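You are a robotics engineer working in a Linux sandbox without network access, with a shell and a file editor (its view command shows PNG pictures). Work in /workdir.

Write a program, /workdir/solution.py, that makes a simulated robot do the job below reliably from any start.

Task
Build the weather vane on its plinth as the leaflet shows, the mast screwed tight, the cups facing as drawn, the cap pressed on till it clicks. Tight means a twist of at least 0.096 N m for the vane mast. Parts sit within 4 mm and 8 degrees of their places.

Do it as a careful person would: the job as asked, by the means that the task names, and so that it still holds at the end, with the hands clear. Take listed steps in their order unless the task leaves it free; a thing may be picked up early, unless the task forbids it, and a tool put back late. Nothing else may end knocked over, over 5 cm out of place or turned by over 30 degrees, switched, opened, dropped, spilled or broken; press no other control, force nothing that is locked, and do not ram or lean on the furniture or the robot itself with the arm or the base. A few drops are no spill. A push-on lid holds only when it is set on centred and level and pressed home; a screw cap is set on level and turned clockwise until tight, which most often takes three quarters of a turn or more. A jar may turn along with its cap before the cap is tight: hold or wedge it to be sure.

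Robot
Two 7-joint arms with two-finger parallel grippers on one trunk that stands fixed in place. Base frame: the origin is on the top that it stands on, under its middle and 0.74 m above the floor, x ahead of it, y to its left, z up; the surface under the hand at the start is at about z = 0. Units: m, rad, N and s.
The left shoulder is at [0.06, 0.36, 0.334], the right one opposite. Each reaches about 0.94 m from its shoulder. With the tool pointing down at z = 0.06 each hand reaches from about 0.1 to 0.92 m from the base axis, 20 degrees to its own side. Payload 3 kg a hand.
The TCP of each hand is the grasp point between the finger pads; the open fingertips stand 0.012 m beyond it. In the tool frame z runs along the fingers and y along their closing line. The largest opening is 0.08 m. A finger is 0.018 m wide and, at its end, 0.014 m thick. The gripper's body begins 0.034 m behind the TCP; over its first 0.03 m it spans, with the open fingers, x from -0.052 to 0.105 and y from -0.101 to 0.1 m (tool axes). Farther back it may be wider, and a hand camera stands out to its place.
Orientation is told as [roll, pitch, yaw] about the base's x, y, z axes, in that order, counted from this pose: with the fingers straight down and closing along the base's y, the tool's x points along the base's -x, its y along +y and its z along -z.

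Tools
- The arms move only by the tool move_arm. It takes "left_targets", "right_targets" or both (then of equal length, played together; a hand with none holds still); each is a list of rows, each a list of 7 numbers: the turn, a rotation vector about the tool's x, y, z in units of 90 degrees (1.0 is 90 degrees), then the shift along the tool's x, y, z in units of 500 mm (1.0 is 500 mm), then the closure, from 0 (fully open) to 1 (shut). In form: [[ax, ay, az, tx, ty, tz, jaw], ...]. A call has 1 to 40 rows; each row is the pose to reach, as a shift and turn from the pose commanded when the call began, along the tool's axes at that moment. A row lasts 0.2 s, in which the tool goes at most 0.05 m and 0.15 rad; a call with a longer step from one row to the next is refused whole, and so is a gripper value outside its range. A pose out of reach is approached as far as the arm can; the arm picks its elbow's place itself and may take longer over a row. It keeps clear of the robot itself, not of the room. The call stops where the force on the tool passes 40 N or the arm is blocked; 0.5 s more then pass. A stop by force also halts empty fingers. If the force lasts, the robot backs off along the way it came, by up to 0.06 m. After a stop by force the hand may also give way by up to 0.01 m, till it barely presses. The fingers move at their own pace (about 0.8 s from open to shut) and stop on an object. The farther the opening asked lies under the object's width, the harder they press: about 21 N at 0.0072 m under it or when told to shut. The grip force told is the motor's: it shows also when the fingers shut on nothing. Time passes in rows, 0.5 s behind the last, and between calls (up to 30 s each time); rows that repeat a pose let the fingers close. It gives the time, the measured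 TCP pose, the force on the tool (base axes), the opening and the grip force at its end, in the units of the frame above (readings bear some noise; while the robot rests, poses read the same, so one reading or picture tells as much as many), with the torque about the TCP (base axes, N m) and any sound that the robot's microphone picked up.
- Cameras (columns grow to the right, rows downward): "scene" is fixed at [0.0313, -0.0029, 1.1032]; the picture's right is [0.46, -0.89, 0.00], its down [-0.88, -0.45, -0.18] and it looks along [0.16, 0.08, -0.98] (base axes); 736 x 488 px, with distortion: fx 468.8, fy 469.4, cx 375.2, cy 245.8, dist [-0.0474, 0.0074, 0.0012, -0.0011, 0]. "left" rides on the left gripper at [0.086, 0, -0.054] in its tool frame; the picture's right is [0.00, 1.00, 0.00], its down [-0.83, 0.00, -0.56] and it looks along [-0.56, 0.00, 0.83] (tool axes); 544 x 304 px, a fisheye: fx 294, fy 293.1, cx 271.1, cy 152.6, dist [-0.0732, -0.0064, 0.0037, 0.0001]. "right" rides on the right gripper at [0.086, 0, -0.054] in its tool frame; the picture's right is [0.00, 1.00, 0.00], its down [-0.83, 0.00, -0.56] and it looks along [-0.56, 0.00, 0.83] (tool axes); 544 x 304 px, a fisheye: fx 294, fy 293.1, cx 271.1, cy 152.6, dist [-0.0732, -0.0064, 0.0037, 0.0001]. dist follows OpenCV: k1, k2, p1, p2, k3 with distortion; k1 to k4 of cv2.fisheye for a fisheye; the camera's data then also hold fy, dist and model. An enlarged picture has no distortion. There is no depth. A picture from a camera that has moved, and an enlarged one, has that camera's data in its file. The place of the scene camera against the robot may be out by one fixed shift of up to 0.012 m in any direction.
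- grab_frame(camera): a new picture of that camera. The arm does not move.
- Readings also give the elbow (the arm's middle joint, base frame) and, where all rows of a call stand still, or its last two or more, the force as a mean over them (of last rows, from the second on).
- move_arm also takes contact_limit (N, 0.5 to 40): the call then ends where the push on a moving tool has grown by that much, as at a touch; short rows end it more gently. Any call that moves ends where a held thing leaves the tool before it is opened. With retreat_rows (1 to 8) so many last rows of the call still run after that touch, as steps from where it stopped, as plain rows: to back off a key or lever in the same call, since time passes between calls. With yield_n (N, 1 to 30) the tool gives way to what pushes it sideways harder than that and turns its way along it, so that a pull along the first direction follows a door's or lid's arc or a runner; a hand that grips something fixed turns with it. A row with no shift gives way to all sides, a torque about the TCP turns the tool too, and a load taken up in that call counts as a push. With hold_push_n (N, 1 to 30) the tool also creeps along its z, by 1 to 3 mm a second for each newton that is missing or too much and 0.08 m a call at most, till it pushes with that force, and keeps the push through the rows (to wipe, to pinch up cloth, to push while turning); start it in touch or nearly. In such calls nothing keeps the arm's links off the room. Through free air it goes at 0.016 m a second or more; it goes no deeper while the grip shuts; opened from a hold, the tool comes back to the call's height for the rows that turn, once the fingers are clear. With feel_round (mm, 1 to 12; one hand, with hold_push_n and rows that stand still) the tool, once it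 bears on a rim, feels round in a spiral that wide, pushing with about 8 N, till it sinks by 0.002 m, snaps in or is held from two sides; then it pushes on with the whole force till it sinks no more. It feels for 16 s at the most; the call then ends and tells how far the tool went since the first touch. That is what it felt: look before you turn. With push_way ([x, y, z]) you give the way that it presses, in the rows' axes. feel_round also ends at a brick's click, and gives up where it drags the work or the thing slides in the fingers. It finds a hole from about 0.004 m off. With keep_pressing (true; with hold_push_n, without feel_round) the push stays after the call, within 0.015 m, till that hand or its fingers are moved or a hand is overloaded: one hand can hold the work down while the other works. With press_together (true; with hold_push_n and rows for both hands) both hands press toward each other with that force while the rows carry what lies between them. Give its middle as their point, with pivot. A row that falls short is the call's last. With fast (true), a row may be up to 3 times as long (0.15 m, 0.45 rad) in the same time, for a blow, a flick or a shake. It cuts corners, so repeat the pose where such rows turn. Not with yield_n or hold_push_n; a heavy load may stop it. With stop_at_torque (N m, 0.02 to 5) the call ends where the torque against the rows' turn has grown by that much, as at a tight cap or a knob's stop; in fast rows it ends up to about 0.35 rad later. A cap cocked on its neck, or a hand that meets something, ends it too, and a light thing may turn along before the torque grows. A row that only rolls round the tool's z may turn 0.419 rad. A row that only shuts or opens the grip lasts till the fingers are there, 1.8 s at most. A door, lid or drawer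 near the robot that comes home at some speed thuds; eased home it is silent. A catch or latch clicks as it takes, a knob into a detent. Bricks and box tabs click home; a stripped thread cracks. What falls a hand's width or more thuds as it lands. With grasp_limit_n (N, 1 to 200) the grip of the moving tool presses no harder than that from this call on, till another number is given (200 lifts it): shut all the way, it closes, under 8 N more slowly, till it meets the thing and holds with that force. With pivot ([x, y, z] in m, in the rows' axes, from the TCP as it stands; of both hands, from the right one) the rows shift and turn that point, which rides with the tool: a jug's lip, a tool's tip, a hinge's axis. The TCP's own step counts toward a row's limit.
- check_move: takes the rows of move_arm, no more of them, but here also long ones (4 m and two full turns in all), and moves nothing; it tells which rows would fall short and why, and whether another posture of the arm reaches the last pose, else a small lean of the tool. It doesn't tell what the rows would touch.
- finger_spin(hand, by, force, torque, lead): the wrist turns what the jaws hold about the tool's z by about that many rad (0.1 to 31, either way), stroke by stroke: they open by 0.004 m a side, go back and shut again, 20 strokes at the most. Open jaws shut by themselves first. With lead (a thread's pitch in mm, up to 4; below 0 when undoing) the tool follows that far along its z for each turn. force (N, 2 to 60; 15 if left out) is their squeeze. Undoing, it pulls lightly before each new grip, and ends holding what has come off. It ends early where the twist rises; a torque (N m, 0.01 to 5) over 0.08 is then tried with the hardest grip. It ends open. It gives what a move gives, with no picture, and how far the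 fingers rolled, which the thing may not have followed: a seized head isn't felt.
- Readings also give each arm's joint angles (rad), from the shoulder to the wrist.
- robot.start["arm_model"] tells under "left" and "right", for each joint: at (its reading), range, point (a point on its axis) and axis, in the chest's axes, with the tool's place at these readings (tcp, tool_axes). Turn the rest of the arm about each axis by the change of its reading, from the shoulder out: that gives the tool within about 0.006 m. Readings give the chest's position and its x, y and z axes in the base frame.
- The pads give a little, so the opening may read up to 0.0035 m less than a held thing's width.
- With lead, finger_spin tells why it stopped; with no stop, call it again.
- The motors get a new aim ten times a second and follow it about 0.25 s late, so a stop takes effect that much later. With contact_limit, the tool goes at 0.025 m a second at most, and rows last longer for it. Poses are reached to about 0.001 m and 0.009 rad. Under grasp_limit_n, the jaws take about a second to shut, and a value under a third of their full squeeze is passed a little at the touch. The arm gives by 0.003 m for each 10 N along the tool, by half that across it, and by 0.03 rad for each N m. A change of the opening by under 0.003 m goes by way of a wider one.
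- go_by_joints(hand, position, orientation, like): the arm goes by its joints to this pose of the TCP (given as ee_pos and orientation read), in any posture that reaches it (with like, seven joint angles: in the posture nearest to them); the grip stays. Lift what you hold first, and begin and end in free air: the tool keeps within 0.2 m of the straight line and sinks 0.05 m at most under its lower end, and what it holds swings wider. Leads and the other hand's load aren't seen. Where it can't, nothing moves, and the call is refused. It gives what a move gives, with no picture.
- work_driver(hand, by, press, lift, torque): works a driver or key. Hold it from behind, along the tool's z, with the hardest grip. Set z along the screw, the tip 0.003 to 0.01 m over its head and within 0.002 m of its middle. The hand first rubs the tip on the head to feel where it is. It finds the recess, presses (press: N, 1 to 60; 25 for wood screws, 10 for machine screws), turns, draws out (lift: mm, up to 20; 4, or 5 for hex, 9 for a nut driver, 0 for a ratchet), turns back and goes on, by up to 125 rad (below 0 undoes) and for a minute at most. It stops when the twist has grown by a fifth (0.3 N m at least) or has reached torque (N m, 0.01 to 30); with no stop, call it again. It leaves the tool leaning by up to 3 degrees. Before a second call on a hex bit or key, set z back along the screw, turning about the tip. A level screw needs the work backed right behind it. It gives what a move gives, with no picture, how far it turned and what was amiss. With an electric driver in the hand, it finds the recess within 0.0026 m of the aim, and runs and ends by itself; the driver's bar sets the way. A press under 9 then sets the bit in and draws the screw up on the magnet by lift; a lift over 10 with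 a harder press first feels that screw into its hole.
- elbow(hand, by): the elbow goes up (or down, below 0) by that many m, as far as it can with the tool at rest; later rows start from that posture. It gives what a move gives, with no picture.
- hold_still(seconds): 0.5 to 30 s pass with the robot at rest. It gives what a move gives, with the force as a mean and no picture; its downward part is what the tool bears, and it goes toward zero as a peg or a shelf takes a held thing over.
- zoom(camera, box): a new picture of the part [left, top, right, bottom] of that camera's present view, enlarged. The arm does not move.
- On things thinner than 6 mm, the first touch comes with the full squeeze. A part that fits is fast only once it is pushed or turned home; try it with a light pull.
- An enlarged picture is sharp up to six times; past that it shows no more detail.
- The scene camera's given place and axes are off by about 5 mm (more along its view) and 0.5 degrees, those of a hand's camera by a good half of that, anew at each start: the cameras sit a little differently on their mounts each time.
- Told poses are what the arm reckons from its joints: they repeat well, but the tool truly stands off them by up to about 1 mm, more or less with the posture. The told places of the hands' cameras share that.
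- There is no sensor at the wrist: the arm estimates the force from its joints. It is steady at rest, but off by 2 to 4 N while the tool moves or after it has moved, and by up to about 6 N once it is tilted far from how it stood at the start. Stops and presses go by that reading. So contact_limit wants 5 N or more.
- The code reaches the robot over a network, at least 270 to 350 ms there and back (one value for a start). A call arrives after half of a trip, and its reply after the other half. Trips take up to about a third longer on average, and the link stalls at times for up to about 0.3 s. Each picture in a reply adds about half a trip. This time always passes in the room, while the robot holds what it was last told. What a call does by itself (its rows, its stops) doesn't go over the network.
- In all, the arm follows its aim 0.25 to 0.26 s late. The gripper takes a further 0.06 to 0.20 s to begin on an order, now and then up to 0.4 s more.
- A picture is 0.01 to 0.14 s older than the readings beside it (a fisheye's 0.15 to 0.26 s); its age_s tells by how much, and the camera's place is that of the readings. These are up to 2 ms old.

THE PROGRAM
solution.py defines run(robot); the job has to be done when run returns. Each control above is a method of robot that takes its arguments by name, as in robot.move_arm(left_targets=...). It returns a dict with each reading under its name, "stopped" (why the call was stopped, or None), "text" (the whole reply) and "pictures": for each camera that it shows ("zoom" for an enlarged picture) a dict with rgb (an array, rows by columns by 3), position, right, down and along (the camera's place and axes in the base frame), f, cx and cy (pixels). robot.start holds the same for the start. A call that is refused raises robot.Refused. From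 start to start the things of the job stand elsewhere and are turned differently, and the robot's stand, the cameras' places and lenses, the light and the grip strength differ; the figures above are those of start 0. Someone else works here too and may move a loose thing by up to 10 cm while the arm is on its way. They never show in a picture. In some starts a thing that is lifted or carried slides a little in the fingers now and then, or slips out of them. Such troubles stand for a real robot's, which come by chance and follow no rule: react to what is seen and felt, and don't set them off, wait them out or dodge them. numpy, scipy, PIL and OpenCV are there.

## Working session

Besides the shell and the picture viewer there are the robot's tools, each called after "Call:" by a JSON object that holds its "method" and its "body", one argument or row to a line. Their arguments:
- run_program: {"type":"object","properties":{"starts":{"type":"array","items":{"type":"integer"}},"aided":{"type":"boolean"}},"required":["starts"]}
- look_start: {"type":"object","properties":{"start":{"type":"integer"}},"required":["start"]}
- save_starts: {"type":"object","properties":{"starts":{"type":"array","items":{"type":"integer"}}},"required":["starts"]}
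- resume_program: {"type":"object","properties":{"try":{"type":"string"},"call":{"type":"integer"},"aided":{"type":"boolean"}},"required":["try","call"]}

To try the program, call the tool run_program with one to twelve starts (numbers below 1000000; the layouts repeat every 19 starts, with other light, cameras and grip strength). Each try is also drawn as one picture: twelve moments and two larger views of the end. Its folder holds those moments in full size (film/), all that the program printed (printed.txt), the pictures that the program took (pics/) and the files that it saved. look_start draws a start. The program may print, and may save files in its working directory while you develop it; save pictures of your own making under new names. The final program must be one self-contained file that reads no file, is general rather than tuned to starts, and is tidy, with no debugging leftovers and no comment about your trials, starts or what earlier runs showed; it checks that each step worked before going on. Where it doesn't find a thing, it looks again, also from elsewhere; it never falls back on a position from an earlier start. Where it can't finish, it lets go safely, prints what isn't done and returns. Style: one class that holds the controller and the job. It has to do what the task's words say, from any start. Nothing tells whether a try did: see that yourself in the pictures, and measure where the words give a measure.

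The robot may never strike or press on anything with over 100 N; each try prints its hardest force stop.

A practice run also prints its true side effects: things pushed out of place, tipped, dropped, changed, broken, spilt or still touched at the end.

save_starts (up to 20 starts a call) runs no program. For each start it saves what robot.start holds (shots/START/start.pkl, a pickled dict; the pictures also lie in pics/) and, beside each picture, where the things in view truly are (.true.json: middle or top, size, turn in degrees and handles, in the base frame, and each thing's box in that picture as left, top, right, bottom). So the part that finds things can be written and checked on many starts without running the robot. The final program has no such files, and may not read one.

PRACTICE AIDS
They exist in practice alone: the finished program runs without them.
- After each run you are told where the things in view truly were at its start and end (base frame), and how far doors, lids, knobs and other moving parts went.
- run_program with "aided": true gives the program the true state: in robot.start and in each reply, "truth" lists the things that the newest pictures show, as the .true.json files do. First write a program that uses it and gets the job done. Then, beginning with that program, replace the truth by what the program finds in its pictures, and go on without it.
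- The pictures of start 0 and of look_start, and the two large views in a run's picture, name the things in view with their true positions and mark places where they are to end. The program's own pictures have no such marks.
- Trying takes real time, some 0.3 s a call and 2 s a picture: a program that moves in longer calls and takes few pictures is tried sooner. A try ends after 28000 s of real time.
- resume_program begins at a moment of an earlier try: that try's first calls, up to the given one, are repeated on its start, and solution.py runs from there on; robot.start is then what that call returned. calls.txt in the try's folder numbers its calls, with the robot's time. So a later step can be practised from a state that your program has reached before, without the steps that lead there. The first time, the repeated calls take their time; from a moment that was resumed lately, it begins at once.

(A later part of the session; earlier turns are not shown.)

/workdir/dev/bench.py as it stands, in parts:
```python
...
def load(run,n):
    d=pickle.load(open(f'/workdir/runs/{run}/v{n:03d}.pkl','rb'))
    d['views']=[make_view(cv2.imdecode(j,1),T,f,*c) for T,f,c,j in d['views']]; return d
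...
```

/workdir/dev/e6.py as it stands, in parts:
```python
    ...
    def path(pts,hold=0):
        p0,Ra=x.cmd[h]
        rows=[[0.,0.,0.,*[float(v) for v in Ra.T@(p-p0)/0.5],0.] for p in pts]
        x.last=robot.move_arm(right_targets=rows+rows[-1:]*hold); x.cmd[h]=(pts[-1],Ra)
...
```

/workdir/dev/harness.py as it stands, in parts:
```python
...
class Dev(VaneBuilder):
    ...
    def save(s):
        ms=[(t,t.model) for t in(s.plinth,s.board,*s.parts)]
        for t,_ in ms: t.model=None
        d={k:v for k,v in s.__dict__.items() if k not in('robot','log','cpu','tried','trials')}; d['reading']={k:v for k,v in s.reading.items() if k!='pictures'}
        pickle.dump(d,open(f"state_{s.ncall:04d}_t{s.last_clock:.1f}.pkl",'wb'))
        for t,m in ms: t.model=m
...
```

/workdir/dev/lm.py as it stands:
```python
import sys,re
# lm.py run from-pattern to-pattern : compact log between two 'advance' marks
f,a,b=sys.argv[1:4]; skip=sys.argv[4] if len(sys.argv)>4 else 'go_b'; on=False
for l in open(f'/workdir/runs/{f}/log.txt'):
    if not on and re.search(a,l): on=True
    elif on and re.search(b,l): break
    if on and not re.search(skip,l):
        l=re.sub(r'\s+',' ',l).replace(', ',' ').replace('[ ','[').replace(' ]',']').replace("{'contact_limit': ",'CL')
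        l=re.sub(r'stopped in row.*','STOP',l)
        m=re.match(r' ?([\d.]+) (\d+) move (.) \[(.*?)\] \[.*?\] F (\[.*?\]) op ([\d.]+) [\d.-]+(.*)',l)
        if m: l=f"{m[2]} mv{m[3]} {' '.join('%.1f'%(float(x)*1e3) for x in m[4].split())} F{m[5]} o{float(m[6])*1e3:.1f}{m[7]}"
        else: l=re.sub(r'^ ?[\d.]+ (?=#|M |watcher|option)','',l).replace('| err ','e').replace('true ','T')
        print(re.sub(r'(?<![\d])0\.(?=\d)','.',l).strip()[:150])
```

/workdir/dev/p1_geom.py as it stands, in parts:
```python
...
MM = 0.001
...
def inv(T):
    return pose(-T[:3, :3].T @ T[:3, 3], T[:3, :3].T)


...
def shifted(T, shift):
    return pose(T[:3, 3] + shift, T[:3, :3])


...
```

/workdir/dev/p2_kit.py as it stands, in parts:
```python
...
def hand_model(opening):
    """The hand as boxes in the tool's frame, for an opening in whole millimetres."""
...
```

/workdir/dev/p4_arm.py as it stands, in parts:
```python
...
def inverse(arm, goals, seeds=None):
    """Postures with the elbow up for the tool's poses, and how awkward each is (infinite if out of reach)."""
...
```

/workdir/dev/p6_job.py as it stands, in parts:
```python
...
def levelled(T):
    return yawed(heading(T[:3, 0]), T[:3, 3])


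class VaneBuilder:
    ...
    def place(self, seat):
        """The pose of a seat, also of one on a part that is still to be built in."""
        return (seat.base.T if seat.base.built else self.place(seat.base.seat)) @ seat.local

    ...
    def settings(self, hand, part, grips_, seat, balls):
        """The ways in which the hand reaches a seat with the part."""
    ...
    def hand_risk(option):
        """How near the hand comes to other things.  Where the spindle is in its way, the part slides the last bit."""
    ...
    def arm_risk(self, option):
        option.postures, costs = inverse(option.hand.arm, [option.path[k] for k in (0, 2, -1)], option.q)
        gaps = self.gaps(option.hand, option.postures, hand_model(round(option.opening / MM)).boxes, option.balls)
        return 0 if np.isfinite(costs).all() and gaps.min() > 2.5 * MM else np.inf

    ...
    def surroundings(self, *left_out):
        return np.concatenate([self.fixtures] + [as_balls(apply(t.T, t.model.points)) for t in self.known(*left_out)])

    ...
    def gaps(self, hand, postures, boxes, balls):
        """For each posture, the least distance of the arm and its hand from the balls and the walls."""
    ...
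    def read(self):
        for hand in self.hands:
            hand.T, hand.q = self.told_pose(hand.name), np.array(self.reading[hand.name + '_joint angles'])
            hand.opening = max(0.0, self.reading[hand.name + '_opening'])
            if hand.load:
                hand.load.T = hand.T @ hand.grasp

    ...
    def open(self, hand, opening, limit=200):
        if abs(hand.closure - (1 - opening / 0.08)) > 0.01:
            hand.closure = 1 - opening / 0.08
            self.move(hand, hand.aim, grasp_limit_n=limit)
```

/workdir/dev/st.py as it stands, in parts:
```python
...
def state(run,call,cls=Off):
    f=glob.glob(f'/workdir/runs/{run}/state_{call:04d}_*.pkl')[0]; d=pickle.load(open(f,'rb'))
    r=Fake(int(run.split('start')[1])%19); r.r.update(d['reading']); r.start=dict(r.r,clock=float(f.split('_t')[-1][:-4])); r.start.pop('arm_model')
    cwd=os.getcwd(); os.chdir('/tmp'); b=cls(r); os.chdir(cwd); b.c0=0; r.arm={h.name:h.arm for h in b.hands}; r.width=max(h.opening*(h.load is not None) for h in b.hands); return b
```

View /tmp/m.jpg

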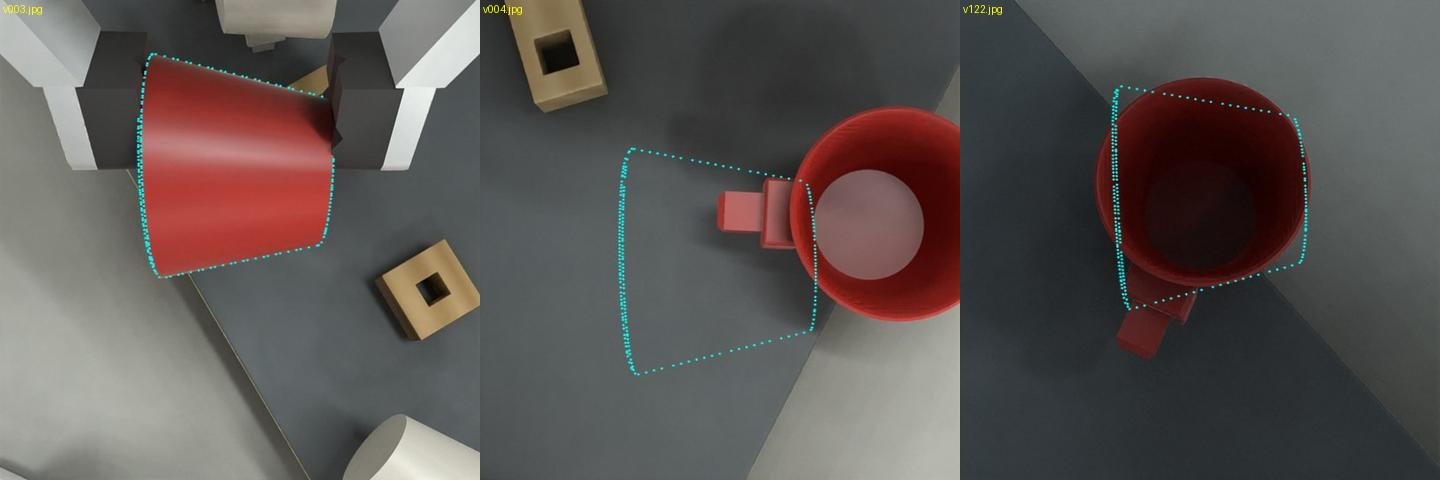

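View /workdir/runs/013_start7/v005.jpg

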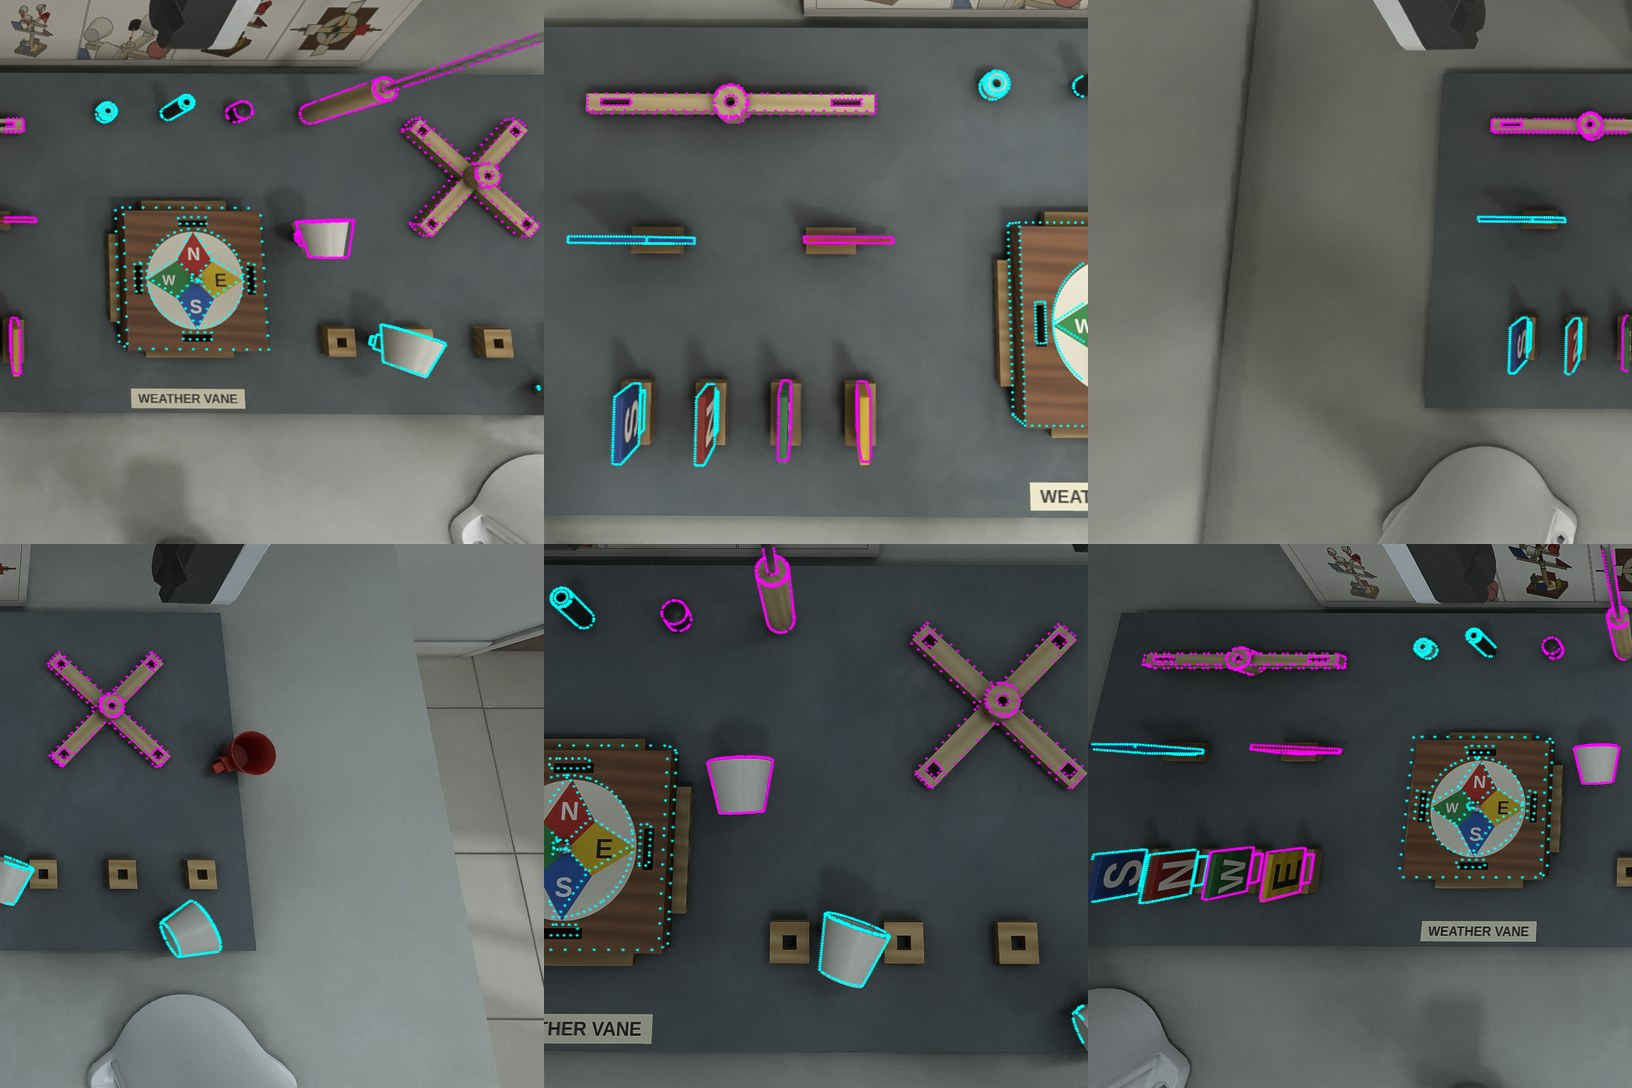

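```bash
cd /workdir && python3 dev/lm.py 013_start4 'option blue fin' 'advance spacer' 'go_b| S ' | cut -c1-150 | head -75
```

```text
option blue fin left to None w4 tilt20 cost.7 drop0 at [361. 308. 55.]
299 mvl 305.5 -14.8 267.4 F[.5 1.1 -1.0] o22.6
#070 M fin rest m1.00 [360.5 314.2 44.9] y-89.8 t.2 d2.5/0 e[.5 .2 .9] Ty-90 t0
303 mvl 360.4 306.9 56.4 F[.5 .9 -.5] o22.6
304 mvl 360.3 306.8 56.5 F[.6 1.0 -.6] o3.6
305 mvl 359.8 306.7 106.3 F[1.2 1.1 -.5] o3.6
761.0 == advance fin call 305 load ['fin' None]
#071 M fin held m1.00 [359.8 314.2 94.6] y-89.5 t1.2 d.3/1 e[-.2 .2 .6] Ty-90 t0
option blue fin left to board w4 tilt21 cost.2 drop0 at [404. 336. 55.]
308 mvl 403.1 336.0 63.1 F[1.1 2.2 -.8] o3.6
309 mvl 404.0 336.0 55.6 F[1.5 1.9 .2] o3.6 CL8} STOP
310 mvl 404.0 336.0 55.6 F[1.6 1.7 -1.2] o15.6
311 mvl 425.3 336.9 111.7 F[1.2 1.7 -.7] o15.6
#072 M fin rest m.88 [394.4 335.6 43.5] y1.3 t.0 d1.6/0 e[9.4 .6 2.5] Ty1 t26
772.6 == advance fin call 312 load [None None]
option blue fin left to None w4 tilt10 cost.2 drop0 at [401. 336. 56.]
313 mvl 425.2 336.8 111.3 F[1.4 2.0 -.6] o21.6
#073 M fin rest m.86 [395. 335.8 43.6] y1.4 t.0 d.6/0 e[10. .8 2.6] Ty1 t26
316 mvl 401.6 335.5 54.9 F[-.2 1.6 .0] o21.6
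317 mvl 401.6 335.5 55.1 F[-.5 1.5 .0] o3.5
318 mvl 401.7 335.8 105.2 F[1.2 2.4 -1.5] o3.4
782.6 == advance fin call 318 load ['fin' None]
#074 M fin held m.65W [392. 334.8 89.6] y1.0 t4.7 d5.2/5 e[7. -.2 -.4] Ty1 t26
option blue fin left to shaft w3 tilt5 cost.1 drop0 at [306. 77. 189.]
watcher right dist .30 way 175 down 29
#075 M fin held m.44 [304.5 84.7 208.2] y-89.8 t.1 d.0/0 off [-.4 -.5 35.1] e[-.5 -6.3 -.8] Ty-90 t30
M shaft sway m.88 [305.2 -5.1 153.2] y-89.9 t.1 d.7/0 e[.2 -.1 .2] Ty90 t0
324 mvl 305.9 75.8 205.6 F[.4 2.4 .0] o3.4
#076 M fin held m.39 [305.4 84.2 189.3] y-89.8 t.1 d.0/0 off [.2 .3 16.1] e[-.6 -6.8 -.7] Ty-90 t30
M shaft sway m.92 [305.5 -5.1 153.4] y-89.8 t.1 d.3/0 e[.5 -.1 .4] Ty90 t0
793.0 !! TROUBLE the fin is not to be seen at its seat
793.0 == advance fin call 326 load ['fin' None] unsure
327 mvl 305.5 76.5 229.5 F[.6 1.3 -1.3] o3.4
#077 M fin held m.86W [305.1 85.1 208.6] y-90.0 t5.9 d4.6/6 e[-.9 -5.9 -4.4] Ty-90 t30
option blue fin left to shaft w3 tilt11 cost2.5 drop0 at [306. 74. 193.]
watcher right dist .30 way 175 down 29
#078 M fin held m.44 [305.4 84.6 208.1] y-90.0 t.1 d.0/0 off [-0. .2 35.] e[-.6 -5.4 -4.9] Ty-90 t24
M shaft sway m.86 [305.5 -4.9 153.3] y-89.8 t.2 d.2/0 e[.5 .1 .3] Ty90 t0
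332 mvl 305.5 74.0 209.3 F[.2 .5 -1.4] o3.4
#079 M fin held m.35 [305.1 84.7 189.4] y-90.0 t.1 d.0/0 off [.2 -.2 15.9] e[-.9 -5.3 -5.6] Ty-90 t24
M shaft sway m.83 [305.5 -4.7 153.7] y-89.9 t.1 d.4/0 e[.5 .3 .7] Ty90 t0
801.5 !! TROUBLE the fin is not to be seen at its seat
801.5 == advance fin call 334 load ['fin' None] unsure
335 mvl 305.6 74.1 232.8 F[.7 .1 -2.6] o3.4
#080 M fin held m.80 [305.2 84.5 212.7] y-90.1 t.5 d.4/0 e[-.8 -5.5 -6.3] Ty-90 t24
option blue fin left to shaft w3 tilt12 cost16.9 drop0 at [306. 74. 194.]
watcher right dist .30 way 175 down 29
#081 M fin held m.48 [305.6 85. 208.5] y-90.1 t.5 d.0/0 off [-.7 .2 35.] e[-.4 -6. -5.5] Ty-90 t24
M shaft sway m.82 [305.5 -5.5 153.7] y-89.8 t.1 d.8/0 e[.5 -.5 .7] Ty90 t0
340 mvl 305.5 73.4 209.6 F[1.9 1.3 -1.5] o3.4
#082 M fin held m.37 [305.1 83.9 189.6] y-90.1 t.3 d.0/0 off [.8 -.2 16.1] e[.1 -6.1 -5.4] Ty-90 t24
M shaft sway m.80 [305.6 -4.7 153.5] y-89.8 t.2 d.8/0 e[.6 .3 .5] Ty90 t0
809.9 !! TROUBLE the fin is not to be seen at its seat
809.9 == advance fin call 342 load ['fin' None] unsure
343 mvl 305.2 73.7 234.0 F[2.5 1.4 -1.1] o3.4
#083 M fin held m.89WW [304.7 82. 213.8] y-89.6 t9.7 d2.3/10 e[-.3 -8. -6.2] Ty-90 t24
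option blue fin left to board w3 tilt22 cost1.4 drop0 at [437. 307. 62.]
348 mvl 436.8 307.0 70.1 F[.7 2.8 .7] o3.4
349 mvl 437.5 307.0 60.7 F[.7 2.5 -.2] o3.4 CL8}
350 mvl 437.4 307.0 60.7 F[.9 2.6 .0] o15.4
351 mvl 459.5 311.7 116.6 F[.6 2.3 -.8] o15.4
#084 M fin rest m.60W [423.2 304. 43.4] y17.3 t2.0 d3.2/2 e[18.2 6. -.6] Ty18 t51
831.5 == advance fin call 352 load [None None] unsure
353 mvl 459.0 311.8 116.5 F[.4 2.3 -1.7] o79.5
#085 survey 12 free 1443
854.3 == advance fin call 370 load [None None]
option blue fin right to None w4 tilt10 cost1.1 drop0 at [395. 296. 55.]
372 mvr 386.6 -179.8 364.7 F[1.1 -2.5 -.8] o22.2
#086 M fin rest m.91 [399.5 295.8 43.1] y-162.2 t.1 d2.0/0 e[-5.5 -2.2 -.9] Ty18 t51
375 mvr 393.5 294.4 54.7 F[-.1 .3 -.4] o22.2
376 mvr 393.9 294.2 54.8 F[-.8 .1 -1.1] o3.6
377 mvr 393.6 294.0 104.4 F[.0 -.5 -1.5] o3.6
877.2 == advance fin call 377 load [None 'fin']
#087 M fin held m.90 [400.6 296.2 93.2] y-162.0 t.6 d1.6/1 e[-3.4 -2.8 -.8] Ty18 t51
option blue fin right to shaft w4 tilt10 cost.9 drop0 at [305. 78. 185.]
```

```bash
cd /workdir && for s in 0 13 4 5 7 1; do echo "== $s"; python3 dev/lm.py 013_start$s 'option wood mast.*to plinth' 'advance tile' 'go_b|M plinth|mv.|hold' | grep -E 'fing|feel|M mast (seat)|TROUBLE|option' | sed -E 's/\[[^]]*\] \[[^]]*\] F \[[^]]*\]//; s/\{.*\}//' | cut -c1-170; done
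```

```text
== 0
option wood mast left to plinth w6 tilt0 cost.1 drop0 at [303. 95. 220.]
#014 M mast seat m.73 [305. 94.8 144.] y.2 t.4 d.9/0 off [-.1 .2 4.8] e[-0. -.2 0.] Ty-90 t0
option wood mast left to None w6 tilt0 cost.1 drop0 at [305. 95. 224.]
#015 M mast seat m.83 [304.6 95. 143.8] y.2 t.4 d.5/0 e[-.4 -0. -.2] Ty-90 t0
247.8 80 fing l  op .0124 .2  fingers rolled: 8.5 s
325.8 81 fing l  op .0124 .1  fingers rolled: 10.
365.8 82 fing l  op .0124 .2  fingers rolled: 6.
377.5 83 fing l  op .0124 .1  fingers rolled: .035 
option wood mast left to None w20 tilt70 cost1.0 drop0 at [306. 92. 116.]
#016 M mast seat m.87 [305.1 94.8 140.6] y-.0 t.3 d1.4/0 e[.1 -.2 .6] Ty-69 t0
406.6 X feel [.4 .18 .36] .0191
409.7 X feel [.3 .16 .19] .0382
425.8 X feel [.28 .24 .27] .0191
429.1 X feel [.35 .26 .18] .0382
#017 M mast seat m.73 [305. 94.7 141.] y-.2 t.2 d1.1/0 off [-.1 -.2 1.] e[0. -.3 1.] Ty-91 t0
== 13
option wood mast right to plinth w5 tilt0 cost.1 drop0 at [305. -4. 221.]
#014 M mast seat m.85 [305.8 -4.2 143.9] y.2 t.3 d.8/0 off [0. .1 4.2] e[.8 .8 -.1] Ty-61 t0
option wood mast right to None w6 tilt0 cost.1 drop0 at [306. -4. 224.]
#015 M mast seat m.86 [305.2 -4.3 144.] y.2 t.2 d.6/0 e[.2 .7 -0.] Ty-61 t0
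260.5 84 fing r  op .0123 .1  fingers rolled: 6.21
275.4 85 fing r  op .0123 .2  fingers rolled: 1.361 st
286.4 86 fing r  op .0123 .1  fingers rolled: .017 
option wood mast left to None w20 tilt60 cost1.5 drop0 at [306. -2. 117.]
#016 M mast seat m.85 [305. -4.7 142.7] y-.0 t.7 d3.1/1 e[-0. .3 -.3] Ty-140 t0
311.7 X feel [-.12 -.34 .01] .0192
314.7 X feel [-.08 -.3 .0] .0381
330.6 X feel [.01 -.15 -.08] .0189
333.6 X feel [.12 -.18 -.16] .0381
#017 M mast seat m.72 [304.6 -4.3 141.8] y-.4 t.3 d2.5/0 off [0. .1 2.5] e[.6 -.3 -.2] Ty100 t0
340.9 !! TROUBLE the mast is not screwed home
option wood mast right to None w6 tilt0 cost.1 drop0 at [304. -5. 222.]
#019 M mast seat m.88 [304.8 -3.7 142.7] y-.3 t.2 d1.1/1 e[.8 .3 .7] Ty100 t0
435.7 123 fing r  op .0123 .1  fingers rolled: 8.7
509.4 124 fing r  op .0123 .0  fingers rolled: 6.2
521.4 125 fing r  op .0123 .1  fingers rolled: .2
533.0 126 fing r  op .0123 .1  fingers rolled: .035 
option wood mast left to None w20 tilt60 cost4.1 drop0 at [305. -2. 117.]
#020 M mast seat m.85 [304.5 -4.1 139.7] y-.0 t.4 d.6/0 e[-.5 .9 -.3] Ty-44 t0
560.6 X feel [-.24 -.54 .19] .0189
564.0 X feel [-.05 -.34 -.05] .0381
580.3 X feel [-.21 -.17 .08] .0189
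584.1 X feel [-.12 -.04 -.07] .0381
#021 M mast seat m.78 [305.4 -4.6 139.] y.6 t.3 d.2/1 off [.2 .2 -.2] e[.4 .4 -1.] Ty-62 t0
== 4
option wood mast right to plinth w5 tilt0 cost.1 drop0 at [305. -4. 220.]
#008 M mast seat m.84 [305.5 -5.3 144.2] y.2 t.2 d.6/0 off [-.1 0. 4.4] e[.5 -.3 .2] Ty-60 t0
option wood mast right to None w6 tilt0 cost.1 drop0 at [306. -5. 224.]
#009 M mast seat m.83 [304.8 -5.3 144.3] y.2 t.2 d.6/0 e[-.2 -.3 .3] Ty-60 t0
178.0 51 fing r  op .0123 .0  fingers rolled: 
252.4 52 fing r  op .0123 .0  fingers rolled: 6.213
315.4 53 fing r  op .0124 .0  fingers rolled: 6.19
341.7 54 fing r  op .0123 .1  fingers rolled: 3
option wood mast left to None w20 tilt60 cost1.4 drop0 at [305. -3. 117.]
#010 M mast seat m.89 [305.2 -4.9 140.1] y.1 t1.2 d.7/1 e[.2 .1 .1] Ty-42 t0
367.9 X feel [-.49 -.35 .12] .0189
371.1 X feel [-.29 -.12 -.2] .038
386.8 X feel [-.54 -.4 .08] .019
391.1 X feel [-.32 -.15 -.16] .038
#011 M mast seat m.86 [306.9 -4. 139.] y.2 t.7 d1.3/1 off [.1 .1 -.1] e[1.9 1. -1.] Ty-61 t0
== 5
option wood mast right to plinth w5 tilt0 cost.1 drop0 at [306. -5. 220.]
#014 M mast seat m.75 [305.1 -4.8 143.8] y.4 t.6 d.8/1 off [.1 .1 4.3] e[.1 -.8 -.2] Ty-59 t0
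option wood mast right to None w6 tilt1 cost.2 drop0 at [304. -5. 224.]
#015 M mast seat m.81 [305.6 -4.6 144.3] y.4 t.3 d.7/1 e[.6 -.6 .3] Ty-59 t0
241.9 82 fing r  op .012 .1  fingers rolled: 8.692
315.4 83 fing r  op .0124 .1  fingers rolled: 6.2
376.2 84 fing r  op .012 .0  fingers rolled: 9.59
397.6 85 fing r  op .012 .0  fingers rolled: .559 st
option wood mast left to None w20 tilt60 cost1.4 drop0 at [306. -2. 117.]
#016 M mast seat m.83 [304.9 -4. 139.6] y-.2 t.7 d.9/1 e[-.1 1. -.4] Ty-43 t0
423.2 X feel [-.14 -.18 -.03] .0192
427.3 X feel [-.18 .13 -.2] .038
443.8 X feel [-.16 -.19 -.1] .0192
447.8 X feel [-.13 .01 -.25] .038
#017 M mast seat m.76W [305.3 -4.8 139.2] y-3.0 t.1 d.2/2 off [0. .1 .2] e[.3 .2 -.8] Ty-60 t0
== 7
option wood mast right to plinth w6 tilt0 cost.1 drop0 at [308. -3. 223.]
#015 M mast seat m.77 [305. -4.4 143.8] y.2 t.5 d.7/1 off [.1 .1 4.2] e[-0. -.4 -.2] Ty-60 t0
option wood mast right to None w6 tilt0 cost.2 drop0 at [304. -5. 224.]
#016 M mast seat m.84 [305.7 -4. 144.4] y.2 t.1 d1.0/0 e[.7 -0. .4] Ty-60 t0
346.8 116 fing r  op .0125 .0  fingers rolled: 6.
423.0 117 fing r  op .0125 .2  fingers rolled: 7.8
498.1 118 fing r  op .0125 .0  fingers rolled: 7.24
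523.8 119 fing r  op .0125 .1  fingers rolled: 3.
option wood mast left to None w20 tilt60 cost1.8 drop0 at [305. -1. 117.]
#017 M mast seat m.80 [304.9 -3.8 140.1] y-.0 t.4 d.7/0 e[-.1 1.2 .1] Ty-40 t0
547.8 X feel [-.06 -.16 .19] .0192
551.9 X feel [.09 -.12 .08] .0382
567.8 X feel [.01 -.13 -.01] .019
571.7 X feel [.07 -.04 .08] .0379
#018 M mast seat m.97 [304.5 -5.1 139.] y.7 t.7 d.7/1 off [.2 .3 -.2] e[-.5 -.1 -1.] Ty-61 t0
== 1
option wood mast right to plinth w5 tilt0 cost.2 drop0 at [306. -106. 218.]
#017 M mast seat m.83 [305.7 -104.7 143.9] y.1 t.2 d.6/0 off [-0. 0. 4.3] e[.7 .3 -.1] Ty-61 t0
option wood mast right to None w6 tilt0 cost.1 drop0 at [306. -104. 224.]
#018 M mast seat m.89 [305.4 -104.9 144.] y.1 t.3 d.4/0 e[.4 .1 -0.] Ty-61 t0
226.7 87 fing r  op .0122 .2  fingers rolled: 7
292.8 88 fing r  op .0122 .3  fingers rolled: 8.552
366.8 89 fing r  op .0122 .1  fingers rolled: 6.213
403.0 90 fing r  op .0122 .1  fingers rolled: 2
option wood mast right to None w20 tilt70 cost.9 drop0 at [304. -103. 117.]
#019 M mast seat m.87 [305.5 -105.1 140.4] y-.1 t.5 d.9/0 e[.5 -.1 .4] Ty-38 t0
430.4 X feel [-.27 .4 .19] .019
433.8 X feel [-.19 .25 .09] .0382
450.1 X feel [-.24 .34 .26] .019
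453.3 X feel [-.22 .32 .08] .0382
#020 M mast seat m.70 [305.3 -104.9 140.5] y-.7 t.4 d1.1/0 off [.3 .4 1.1] e[.3 .1 .5] Ty-61 t0
```

```bash
cd /workdir && grep -E 'held thing left' runs/*/log.txt | sed -E 's/F \[.*\] op/op/; s/stopped.*//' | cut -c1-200; echo; grep -h fing runs/013_start13/log.txt runs/013_start5/log.txt | sed -E 's/\[.*\] op//' | cut -c1-420
```

```text
runs/010_start9/log.txt: 832.5     move r [0.4063, -0.3453, 0.0933] [-0.002, 0.349, 0.0] op 0.0 30.2    
runs/013_start1/log.txt: 771.1     300 go_b l [0.3451, 0.0318, 0.2641] [0.009, 0.217, -1.466] op 0.0 26.2  dq 0.02  

 260.5     84 fing r  0.0123 0.1 {'by': 18, 'force': 40, 'torque': 0.05, 'lead': 1.0}   fingers rolled: 6.213 strokes: 11
 275.4     85 fing r  0.0123 0.2 {'by': 18, 'force': 40, 'torque': 0.05, 'lead': 1.0}   fingers rolled: 1.361 strokes: 3 stopped: the twist at the wrist rose to the torque asked for
 286.4     86 fing r  0.0123 0.1 {'by': 4, 'force': 40, 'torque': 0.05, 'lead': 1.0}   fingers rolled: 0.017 strokes: 2 stopped: the twist at the wrist rose to the torque asked for
 435.7     123 fing r  0.0123 0.1 {'by': 18, 'force': 40, 'torque': 0.05, 'lead': 1.0}   fingers rolled: 8.727 strokes: 10
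 509.4     124 fing r  0.0123 0.0 {'by': 18, 'force': 40, 'torque': 0.05, 'lead': 1.0}   fingers rolled: 6.213 strokes: 11
 521.4     125 fing r  0.0123 0.1 {'by': 18, 'force': 40, 'torque': 0.05, 'lead': 1.0}   fingers rolled: 0.209 strokes: 2 stopped: the twist at the wrist rose to the torque asked for
 533.0     126 fing r  0.0123 0.1 {'by': 4, 'force': 40, 'torque': 0.05, 'lead': 1.0}   fingers rolled: 0.035 strokes: 2 stopped: the twist at the wrist rose to the torque asked for
 241.9     82 fing r  0.012 0.1 {'by': 18, 'force': 40, 'torque': 0.05, 'lead': 1.0}   fingers rolled: 8.692 strokes: 10
 315.4     83 fing r  0.0124 0.1 {'by': 18, 'force': 40, 'torque': 0.05, 'lead': 1.0}   fingers rolled: 6.213 strokes: 11
 376.2     84 fing r  0.012 0.0 {'by': 18, 'force': 40, 'torque': 0.05, 'lead': 1.0}   fingers rolled: 9.599 strokes: 9
 397.6     85 fing r  0.012 0.0 {'by': 18, 'force': 40, 'torque': 0.05, 'lead': 1.0}   fingers rolled: 0.559 strokes: 2 stopped: the twist at the wrist rose to the torque asked for
```

```bash
cd /workdir && sed -n '300,400p' runs/013_start13/log.txt | grep -E 'option|M tile|TROUBLE|watcher' | sed -E 's/ +/ /g' | cut -c1-140 | tail -32
```

```text
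 762.2 #047 M tile held m0.89 [252. -5.4 72.7] y-90.2 t0.4 d0.1/0 off [ 0.1 -0. 16.8] | err [-0. -0.4 0.7] true y-90 t0
 765.7 #048 M tile held m0.87 [251.9 -5.3 63.4] y-90.3 t0.2 d0.0/0 off [-0.2 0.2 7.3] | err [-0.1 -0.3 0.4] true y-90 t0
 769.1 #049 M tile held m0.93 [252.3 -5.4 56.3] y-90.3 t1.5 d0.5/1 off [-0.4 1.2 0. ] | err [ 0.3 -0.4 0.3] true y-90 t0
 773.5 #050 M tile seat m0.96 [252.8 -5.3 56.6] y-90.4 t1.7 d0.8/2 off [-0.5 1.5 0.1] | err [ 0.8 -0.3 0.6] true y-90 t0
 773.5 option yellow tile left to None w6 tilt40 cost0.4 drop0 at [257. 166. 61.]
 793.0 #051 M tile rest m1.00 [246.1 165.1 45.4] y0.1 t0.2 d0.5/0 | err [1.1 0.1 1.4] true y0 t0
 799.2 #052 M tile held m0.91 [244.8 165.3 94.2] y0.0 t0.2 d1.2/0 | err [0.8 0.3 1.2] true y0 t0
 799.2 option yellow tile left to plinth w5 tilt40 cost0.6 drop0 at [316. -59. 73.]
 807.5 watcher right dist 0.31 way 82 down 21
 807.5 #053 M tile held m0.84 [305. -59.3 92.5] y-0.1 t1.9 d0.6/2 off [ 0. -1.7 36.7] | err [ 0. -1.3 0.5] true y0 t0
 810.7 #054 M tile held m0.81 [304.5 -58.4 72.6] y-0.2 t0.4 d0.1/0 off [-0. -0.2 16.9] | err [ 0.5 -0.4 0.6] true y0 t2
 814.3 #055 M tile held m0.90 [305.1 -58.4 68. ] y-0.4 t0.2 d0.4/0 off [ 0.1 -0. 11.8] | err [ 0.1 -1.4 2. ] true y0 t2
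 818.4 #056 M tile held m0.88 [304.8 -58.3 68. ] y-0.4 t0.4 d0.1/0 off [-0.2 0.1 11.8] | err [-0.2 -1.3 2. ] true y0 t3
 822.7 #057 M tile held m0.86 [304.9 -58.7 68.1] y-0.5 t0.4 d0.1/0 off [-0.2 -0.2 11.8] | err [-0.1 -0.7 2.1] true y0 t3
 826.8 #058 M tile held m0.84 [304.7 -58.5 68.1] y-0.2 t0.3 d0.1/0 off [-0.4 -0.1 11.8] | err [-0.3 -1.5 2.1] true y0 t2
 831.0 #059 M tile held m0.82 [304.9 -58.8 68.1] y-0.1 t0.3 d0.1/0 off [-0.3 -0.3 11.8] | err [-0.1 -0.8 2.1] true y0 t2
 835.2 #060 M tile held m0.84 [305.2 -57.6 67.7] y-0.0 t0.4 d0.1/0 off [ 0.1 -0.3 11.8] | err [ 0.2 -0.6 1.7] true y0 t2
 839.3 #061 M tile held m0.85 [305.1 -57.2 67.5] y-0.0 t0.2 d0.3/0 off [ 0.1 0.4 11.6] | err [ 0.1 -1.2 1.5] true y0 t2
 843.5 #062 M tile held m0.85 [305.3 -57.6 67.3] y0.0 t0.3 d0.2/0 off [ 0.2 0.1 11.5] | err [ 0.3 -0.6 1.3] true y0 t2
 847.6 #063 M tile held m0.79 [304.7 -57.9 67.7] y-0.1 t0.4 d0.3/0 off [-0.6 -0.3 11.7] | err [ 0.7 -0.9 1.7] true y0 t2
 851.9 #064 M tile held m0.80 [304.7 -57.1 67.5] y0.0 t0.3 d0.1/0 off [-0.5 0.2 11.6] | err [ 0.7 -1.1 1.5] true y0 t2
 856.1 #065 M tile held m0.76 [305.1 -57. 67.5] y-0.0 t0.4 d0.0/0 off [-0.1 0.3 11.6] | err [ 0.1 -1. 1.5] true y0 t2
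 860.2 #066 M tile held m0.80 [305. -57.3 67.6] y0.0 t0.4 d0.1/0 off [-0.3 0.1 11.7] | err [-0. -0.3 1.6] true y0 t2
 864.5 #067 M tile held m0.86 [305. -57.2 67.3] y0.1 t0.4 d0.2/0 off [-0.2 0.3 11.5] | err [ 0. -0.2 1.3] true y0 t2
 868.6 #068 M tile held m0.84 [304.7 -57.1 67.4] y0.0 t0.4 d0.1/0 off [-0.6 0.3 11.5] | err [-0.3 -0.1 1.4] true y0 t2
 873.0 #069 M tile held m0.87 [304.1 -58. 67.9] y-0.0 t0.8 d0.3/0 off [-1.4 -0.4 11.9] | err [ 0.1 -1. 1.9] true y0 t2
 877.4 #070 M tile held m0.88 [306.3 -57.5 67.7] y0.0 t0.4 d0.1/0 off [ 0.8 0. 11.8] | err [ 0.3 -0.5 1.7] true y0 t2
 881.6 #071 M tile held m0.84 [305.1 -57.1 67.9] y-0.1 t0.3 d0.2/0 off [-0.5 0.4 11.8] | err [ 0.1 -1.1 1.9] true y0 t2
 885.7 #072 M tile held m0.86 [304.4 -57.2 67.8] y-0.1 t0.5 d0.2/0 off [-1.3 0.5 11.8] | err [ 0.4 -1.2 1.8] true y0 t2
 889.8 #073 M tile held m0.88 [305.9 -57.8 67.7] y0.5 t0.6 d0.1/0 off [-0.1 0. 11.8] | err [-0.1 -0.8 1.7] true y0 t3
 889.8 !! TROUBLE the tile does not go in
 892.7 #074 M tile held m0.99 [305.3 -57.9 91.7] y0.5 t0.3 d0.5/0 | err [ 0.3 -0.9 0.7] true y0 t2
```

```bash
cd /workdir && python3 -c "
from PIL import Image
a=[Image.open(f'runs/013_start13/v{n:03d}.jpg') for n in (54,60)]
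w,h=a[0].size; im=Image.new('RGB',(w,2*h)); [im.paste(x,(0,k*h)) for k,x in enumerate(a)]; im.save('/tmp/m.jpg',quality=92)"; sed -n '400,430p' runs/013_start13/log.txt | grep -E 'option|M tile|TROUBLE|watcher' | sed -E 's/ +/ /g' | cut -c1-140
```

```text
 892.7 #074 M tile held m0.99 [305.3 -57.9 91.7] y0.5 t0.3 d0.5/0 | err [ 0.3 -0.9 0.7] true y0 t2
 892.7 option yellow tile left to plinth w5 tilt39 cost1.8 drop0 at [294. -58. 73.]
 903.1 watcher right dist 0.24 way 100 down 18
 903.1 #075 M tile held m0.76 [305.5 -56.7 92.2] y0.5 t0.5 d0.3/1 off [ 0.1 1.4 36.3] | err [-0.5 0.3 1.2] true y-179 t2
 906.4 #076 M tile held m0.73 [305.4 -57.9 72.7] y0.4 t0.2 d0.2/0 off [ 0.1 -0. 17.1] | err [-0.6 1.1 0.7] true y-179 t2
 910.0 #077 M tile held m0.75 [305.1 -58. 67.4] y0.2 t0.2 d0.1/0 off [ 0.1 -0.2 11.7] | err [-0.9 1. 1.4] true y-180 t2
 914.2 #078 M tile held m0.73 [305. -58.2 67.3] y0.2 t0.1 d0.1/0 off [ 0. -0.4 11.6] | err [-1. 0.8 1.3] true y-180 t2
 918.5 #079 M tile held m0.81 [304.5 -58.1 66.9] y0.2 t0.2 d0.4/0 off [-0.4 -0.2 11. ] | err [-0.5 0.9 0.9] true y-180 t2
 923.0 #080 M tile held m0.74 [304.9 -57.9 67.4] y0.3 t0.1 d0.5/0 off [-0.1 -0.1 11.7] | err [-1.1 1.1 1.4] true y-180 t2
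 927.5 #081 M tile held m0.72 [305.1 -58. 67.2] y0.3 t0.2 d0.1/0 off [ 0.1 -0.1 11.6] | err [-0.9 1. 1.2] true y-180 t2
 932.5 #082 M tile held m0.91 [305.4 -57.2 63.2] y0.4 t0.3 d0.0/0 off [-0.1 1.2 7.4] | err [-0.6 0.8 1.2] true y-180 t2
```

View /tmp/m.jpg

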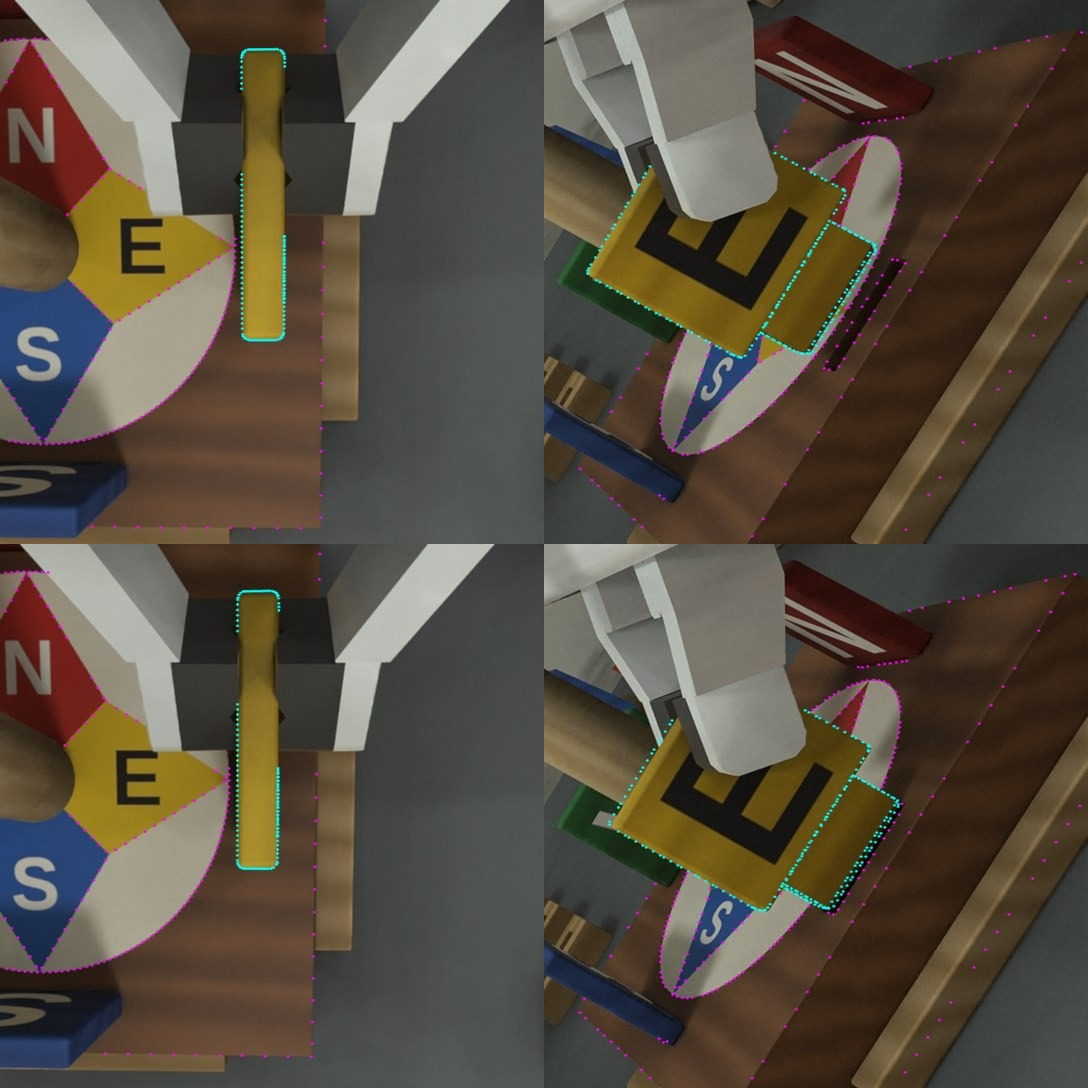

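```bash
cd /workdir && grep -B3 -E 'TROUBLE.*(slip|slid)' runs/01[012]*/log.txt | grep -E 'move|go_b|TROUBLE' | sed -E 's/F \[.*\] op/op/; s/ +/ /g' | cut -c1-210; echo; grep -E 'REFUSED' -B4 runs/013_start4/log.txt | sed -E 's/ +/ /g' | cut -c1-200; grep -n -E 'go_by_joints' runs/013_start1/calls.txt | sed -n '$p' | cut -c1-400; tail -12 runs/013_start5/log.txt | sed -E 's/ +/ /g' | cut -c1-260
```

```text
runs/012_start3/log.txt- 822.6 414 move r [0.4063, -0.2943, 0.0439] [0.0, 0.348, -0.005] op 0.0422 0.1 
runs/012_start3/log.txt- 824.1 415 move r [0.4064, -0.2944, 0.044] [0.0, 0.346, -0.005] op 0.0227 28.6 
runs/012_start3/log.txt- 826.1 416 move r [0.4062, -0.2953, 0.0946] [0.0, 0.346, -0.005] op 0.0 21.6 
runs/012_start3/log.txt: 826.1 !! TROUBLE the cross slipped out of the fingers

1322.7 637 move r [0.2785, -0.3258, 0.1011] [0.251, -0.655, -2.953] F [-0.7, -0.8, -1.1] op 0.0318 28.1 
1322.7 == advance cup call 637 load [None, 'cup'] 
1322.7 #153 M cup held m0.91 [ 263.4 -335. 84.3] y-69.7 t69.9 d0.5/1 | err [1.4 0. 1.3] true y-97 t69
1322.7 option white cup right to cross w32 tilt31 cost0.5 drop0 at [250. -4. 260.]
1322.7 REFUSED go_by_joints it found no way there; nothing moved
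366:366 905.7 s go_by_joints
1193.5 #135 M cap seat m0.88 [305.3 -4.6 237.6] y-0.1 t1.1 d0.2/0 | err [ 0.3 0.4 -0.4] true y118 t0
1196.7 560 move r [0.3051, -0.0054, 0.2649] [-0.005, -0.021, 0.525] F [0.6, 0.7, 1.3] op 0.018 0.0 
1198.0 561 move r [0.305, -0.0054, 0.2649] [-0.005, -0.021, 0.525] F [0.6, 1.3, 1.0] op 0.0 27.6 
1201.1 562 move r [0.3051, -0.0048, 0.2596] [-0.005, -0.019, 0.525] F [0.3, 0.9, 2.1] op 0.0 27.9 {'contact_limit': 12} heard: snap stopped in row 11 (right hand): the force on the tool changed by as much as was asked; the commanded pose now lies on the row's 
1202.2 563 move r [0.3042, -0.0049, 0.2646] [0.002, -0.019, 0.52] F [0.9, 1.3, -0.3] op 0.0 27.7 
1203.6 564 move r [0.3042, -0.005, 0.2645] [0.0, -0.019, 0.52] F [1.1, 1.2, -0.8] op 0.018 0.1 
1205.5 565 move r [0.3037, -0.006, 0.324] [0.0, -0.019, 0.52] F [0.2, 2.2, -1.6] op 0.018 0.1 
1205.5 #136 M cap seat m0.89 [305.4 -4.6 237.5] y-0.0 t1.3 d0.1/0 | err [ 0.4 0.4 -0.5] true y118 t0
1210.3 567 go_b l [0.3601, 0.38, 0.5204] [-0.003, 0.25, 0.002] F [0.2, -1.5, -0.5] op 0.08 0.0 dq 0.00 
1213.2 568 go_b r [0.3595, -0.3804, 0.5205] [0.003, 0.248, 0.005] F [1.1, 0.8, -0.9] op 0.018 0.1 dq 0.01 
1214.3 569 go_b l [0.3601, 0.3798, 0.5203] [-0.003, 0.25, 0.0] F [0.2, 0.1, -0.6] op 0.08 0.0 dq 0.00 
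1215.4 570 go_b r [0.3598, -0.3802, 0.5204] [0.002, 0.25, 0.005] F [0.4, 0.4, -1.3] op 0.018 0.0 dq 0.00 
```

```bash
cd /workdir && cat dev/st.py; python3 - <<'E'
import re,glob
# changes of the opening while a part is carried (between pick and set-down)
for f in sorted(glob.glob('/workdir/runs/01[23]_*/log.txt')):
    out=[]; last={}
    for l in open(f):
        m=re.search(r'M (\w+) held m([\d.]+)(W*) .* d([\d.]+)/(\d+).*err \[(.*?)\] true y(-?\d+) t(\d+)',l)
        if m and (float(m[4])>3 or int(m[5])>3): out.append(f"{l.split()[0]}:{m[1]} d{m[4]}/{m[5]}")
    print(f.split('/')[-2],*out)
E
```

```text
"""load a saved controller state for offline planning"""
import sys,glob
_a=sys.argv; sys.argv=_a[:1]
exec(open('/workdir/dev/fake.py').read().replace("if __name__=='__main__':","if 0:")); sys.argv=_a
def state(run,call,cls=Off):
    f=glob.glob(f'/workdir/runs/{run}/state_{call:04d}_*.pkl')[0]; d=pickle.load(open(f,'rb'))
    r=Fake(int(run.split('start')[1])%19); r.r.update(d['reading']); r.start=dict(r.r,clock=float(f.split('_t')[-1][:-4])); r.start.pop('arm_model')
    cwd=os.getcwd(); os.chdir('/tmp'); b=cls(r); os.chdir(cwd); b.c0=0; r.arm={h.name:h.arm for h in b.hands}; r.width=max(h.opening*(h.load is not None) for h in b.hands); return b
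012_start10
012_start3
012_start7
013_start0 493.6:tile d5.1/1
013_start1 481.2:tile d4.7/0 856.2:head d7.2/6
013_start13 1462.6:cap d0.5/5 1472.4:cap d1.6/8
013_start4 782.6:fin d5.2/5 795.8:fin d4.6/6 813.1:fin d2.3/10 1022.7:fin d0.7/4 1032.1:fin d0.8/4 1248.7:cup d3.5/2
013_start5 101.6:cap d2.0/4 1103.1:cup d0.8/7
013_start7 868.7:shaft d3.5/0
```

```bash
cd /workdir && cat > dev/tmp/ph.py <<'E'
exec(open('/workdir/dev/st.py').read())
b=state('013_start4',305); h=b.hands[0]; part=h.load
T=pickle.load(open('/workdir/runs/013_start4/v071.pkl','rb'))['things'][0][1]
for name,g in(('before',h.grasp),('after',inv(h.T)@T)):
    h.grasp=g
    held=Record(T=inv(h.grasp),width=h.opening,cost=0.0)
    goal=levelled(b.place(part.seat)); TT=goal@held.T; print(name,TT[:3,3].round(3),TT[:3,2].round(2))
    s,c=inverse(h.arm,[shifted(TT,Z*0.035)]); e,c2=inverse(h.arm,[TT],s); print(s.round(2),c,e.round(2),c2,h.arm.low.round(2),h.arm.high.round(2))
    os_=b.settings(h,part,[held],part.seat,b.surroundings(part))
    for o in os_: print(o.cost,b.hand_risk(o),b.arm_risk(o), b.gaps(h,o.postures,hand_model(round(o.opening/MM)).boxes,o.balls), inverse(h.arm,[o.path[k] for k in(0,2,-1)],o.q)[1])
E
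python3 dev/tmp/ph.py; grep -B12 'no free way' runs/013_start0/log.txt | sed -E 's/ +/ /g' | cut -c1-150 | tail -8
```

```text
before [0.305 0.078 0.185] [-0.    0.35 -0.94]
[[ 0.93 -0.19  0.01  2.56 -0.23  1.07 -0.49]] [0.06321483] [[ 0.93 -0.11  0.01  2.59 -0.25  0.97 -0.46]] [0.06549198] [-2.86 -1.73 -2.86  0.1  -2.86 -0.58 -3.65] [2.86 1.73 2.86 3.04 2.86 3.12 2.08]
0.15004817887064473 0.9384051385925514 0 [0.0037802  0.01595166 0.02601584] [0.06549204 0.06321482 0.06327351]
after [0.305 0.077 0.185] [-0.    0.36 -0.93]
[[ 0.94 -0.18  0.01  2.55 -0.24  1.09 -0.49]] [0.06376375] [[ 0.93 -0.1   0.01  2.58 -0.25  0.99 -0.46]] [0.06593992] [-2.86 -1.73 -2.86  0.1  -2.86 -0.58 -3.65] [2.86 1.73 2.86 3.04 2.86 3.12 2.08]
0.15727322662431306 inf inf [0.00213771 0.01482949 0.02468847] [0.06593996 0.06376368 0.06386943]
1038.6 #112 M cup rest m0.74 [197.4 30.1 47.6] y-71.3 t0.0 d1.0/1 | err [-0.6 0.1 0.6] true y-71 t0
1041.8 478 move r [0.1942, 0.029, 0.071] [0.0, 0.178, -2.815] F [-0.6, 0.5, -0.1] op 0.0506 0.0 
1043.3 479 move r [0.1941, 0.029, 0.0711] [0.0, 0.178, -2.813] F [-0.4, 0.5, 0.0] op 0.032 20.8 
1045.3 480 move r [0.1945, 0.029, 0.1204] [0.0, 0.178, -2.816] F [-1.1, 1.2, 0.0] op 0.032 21.0 
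1045.3 == advance cup call 480 load [None, 'cup'] 
1045.3 #113 M cup held m0.76 [197.6 30.1 97.4] y-70.9 t0.9 d0.5/1 | err [-0.4 0.1 1.4] true y-71 t0
1045.3 option red cup right to cross w32 tilt9 cost0.1 drop0 at [305. 32. 260.]
1045.3 !! TROUBLE there is no free way for the arm
```

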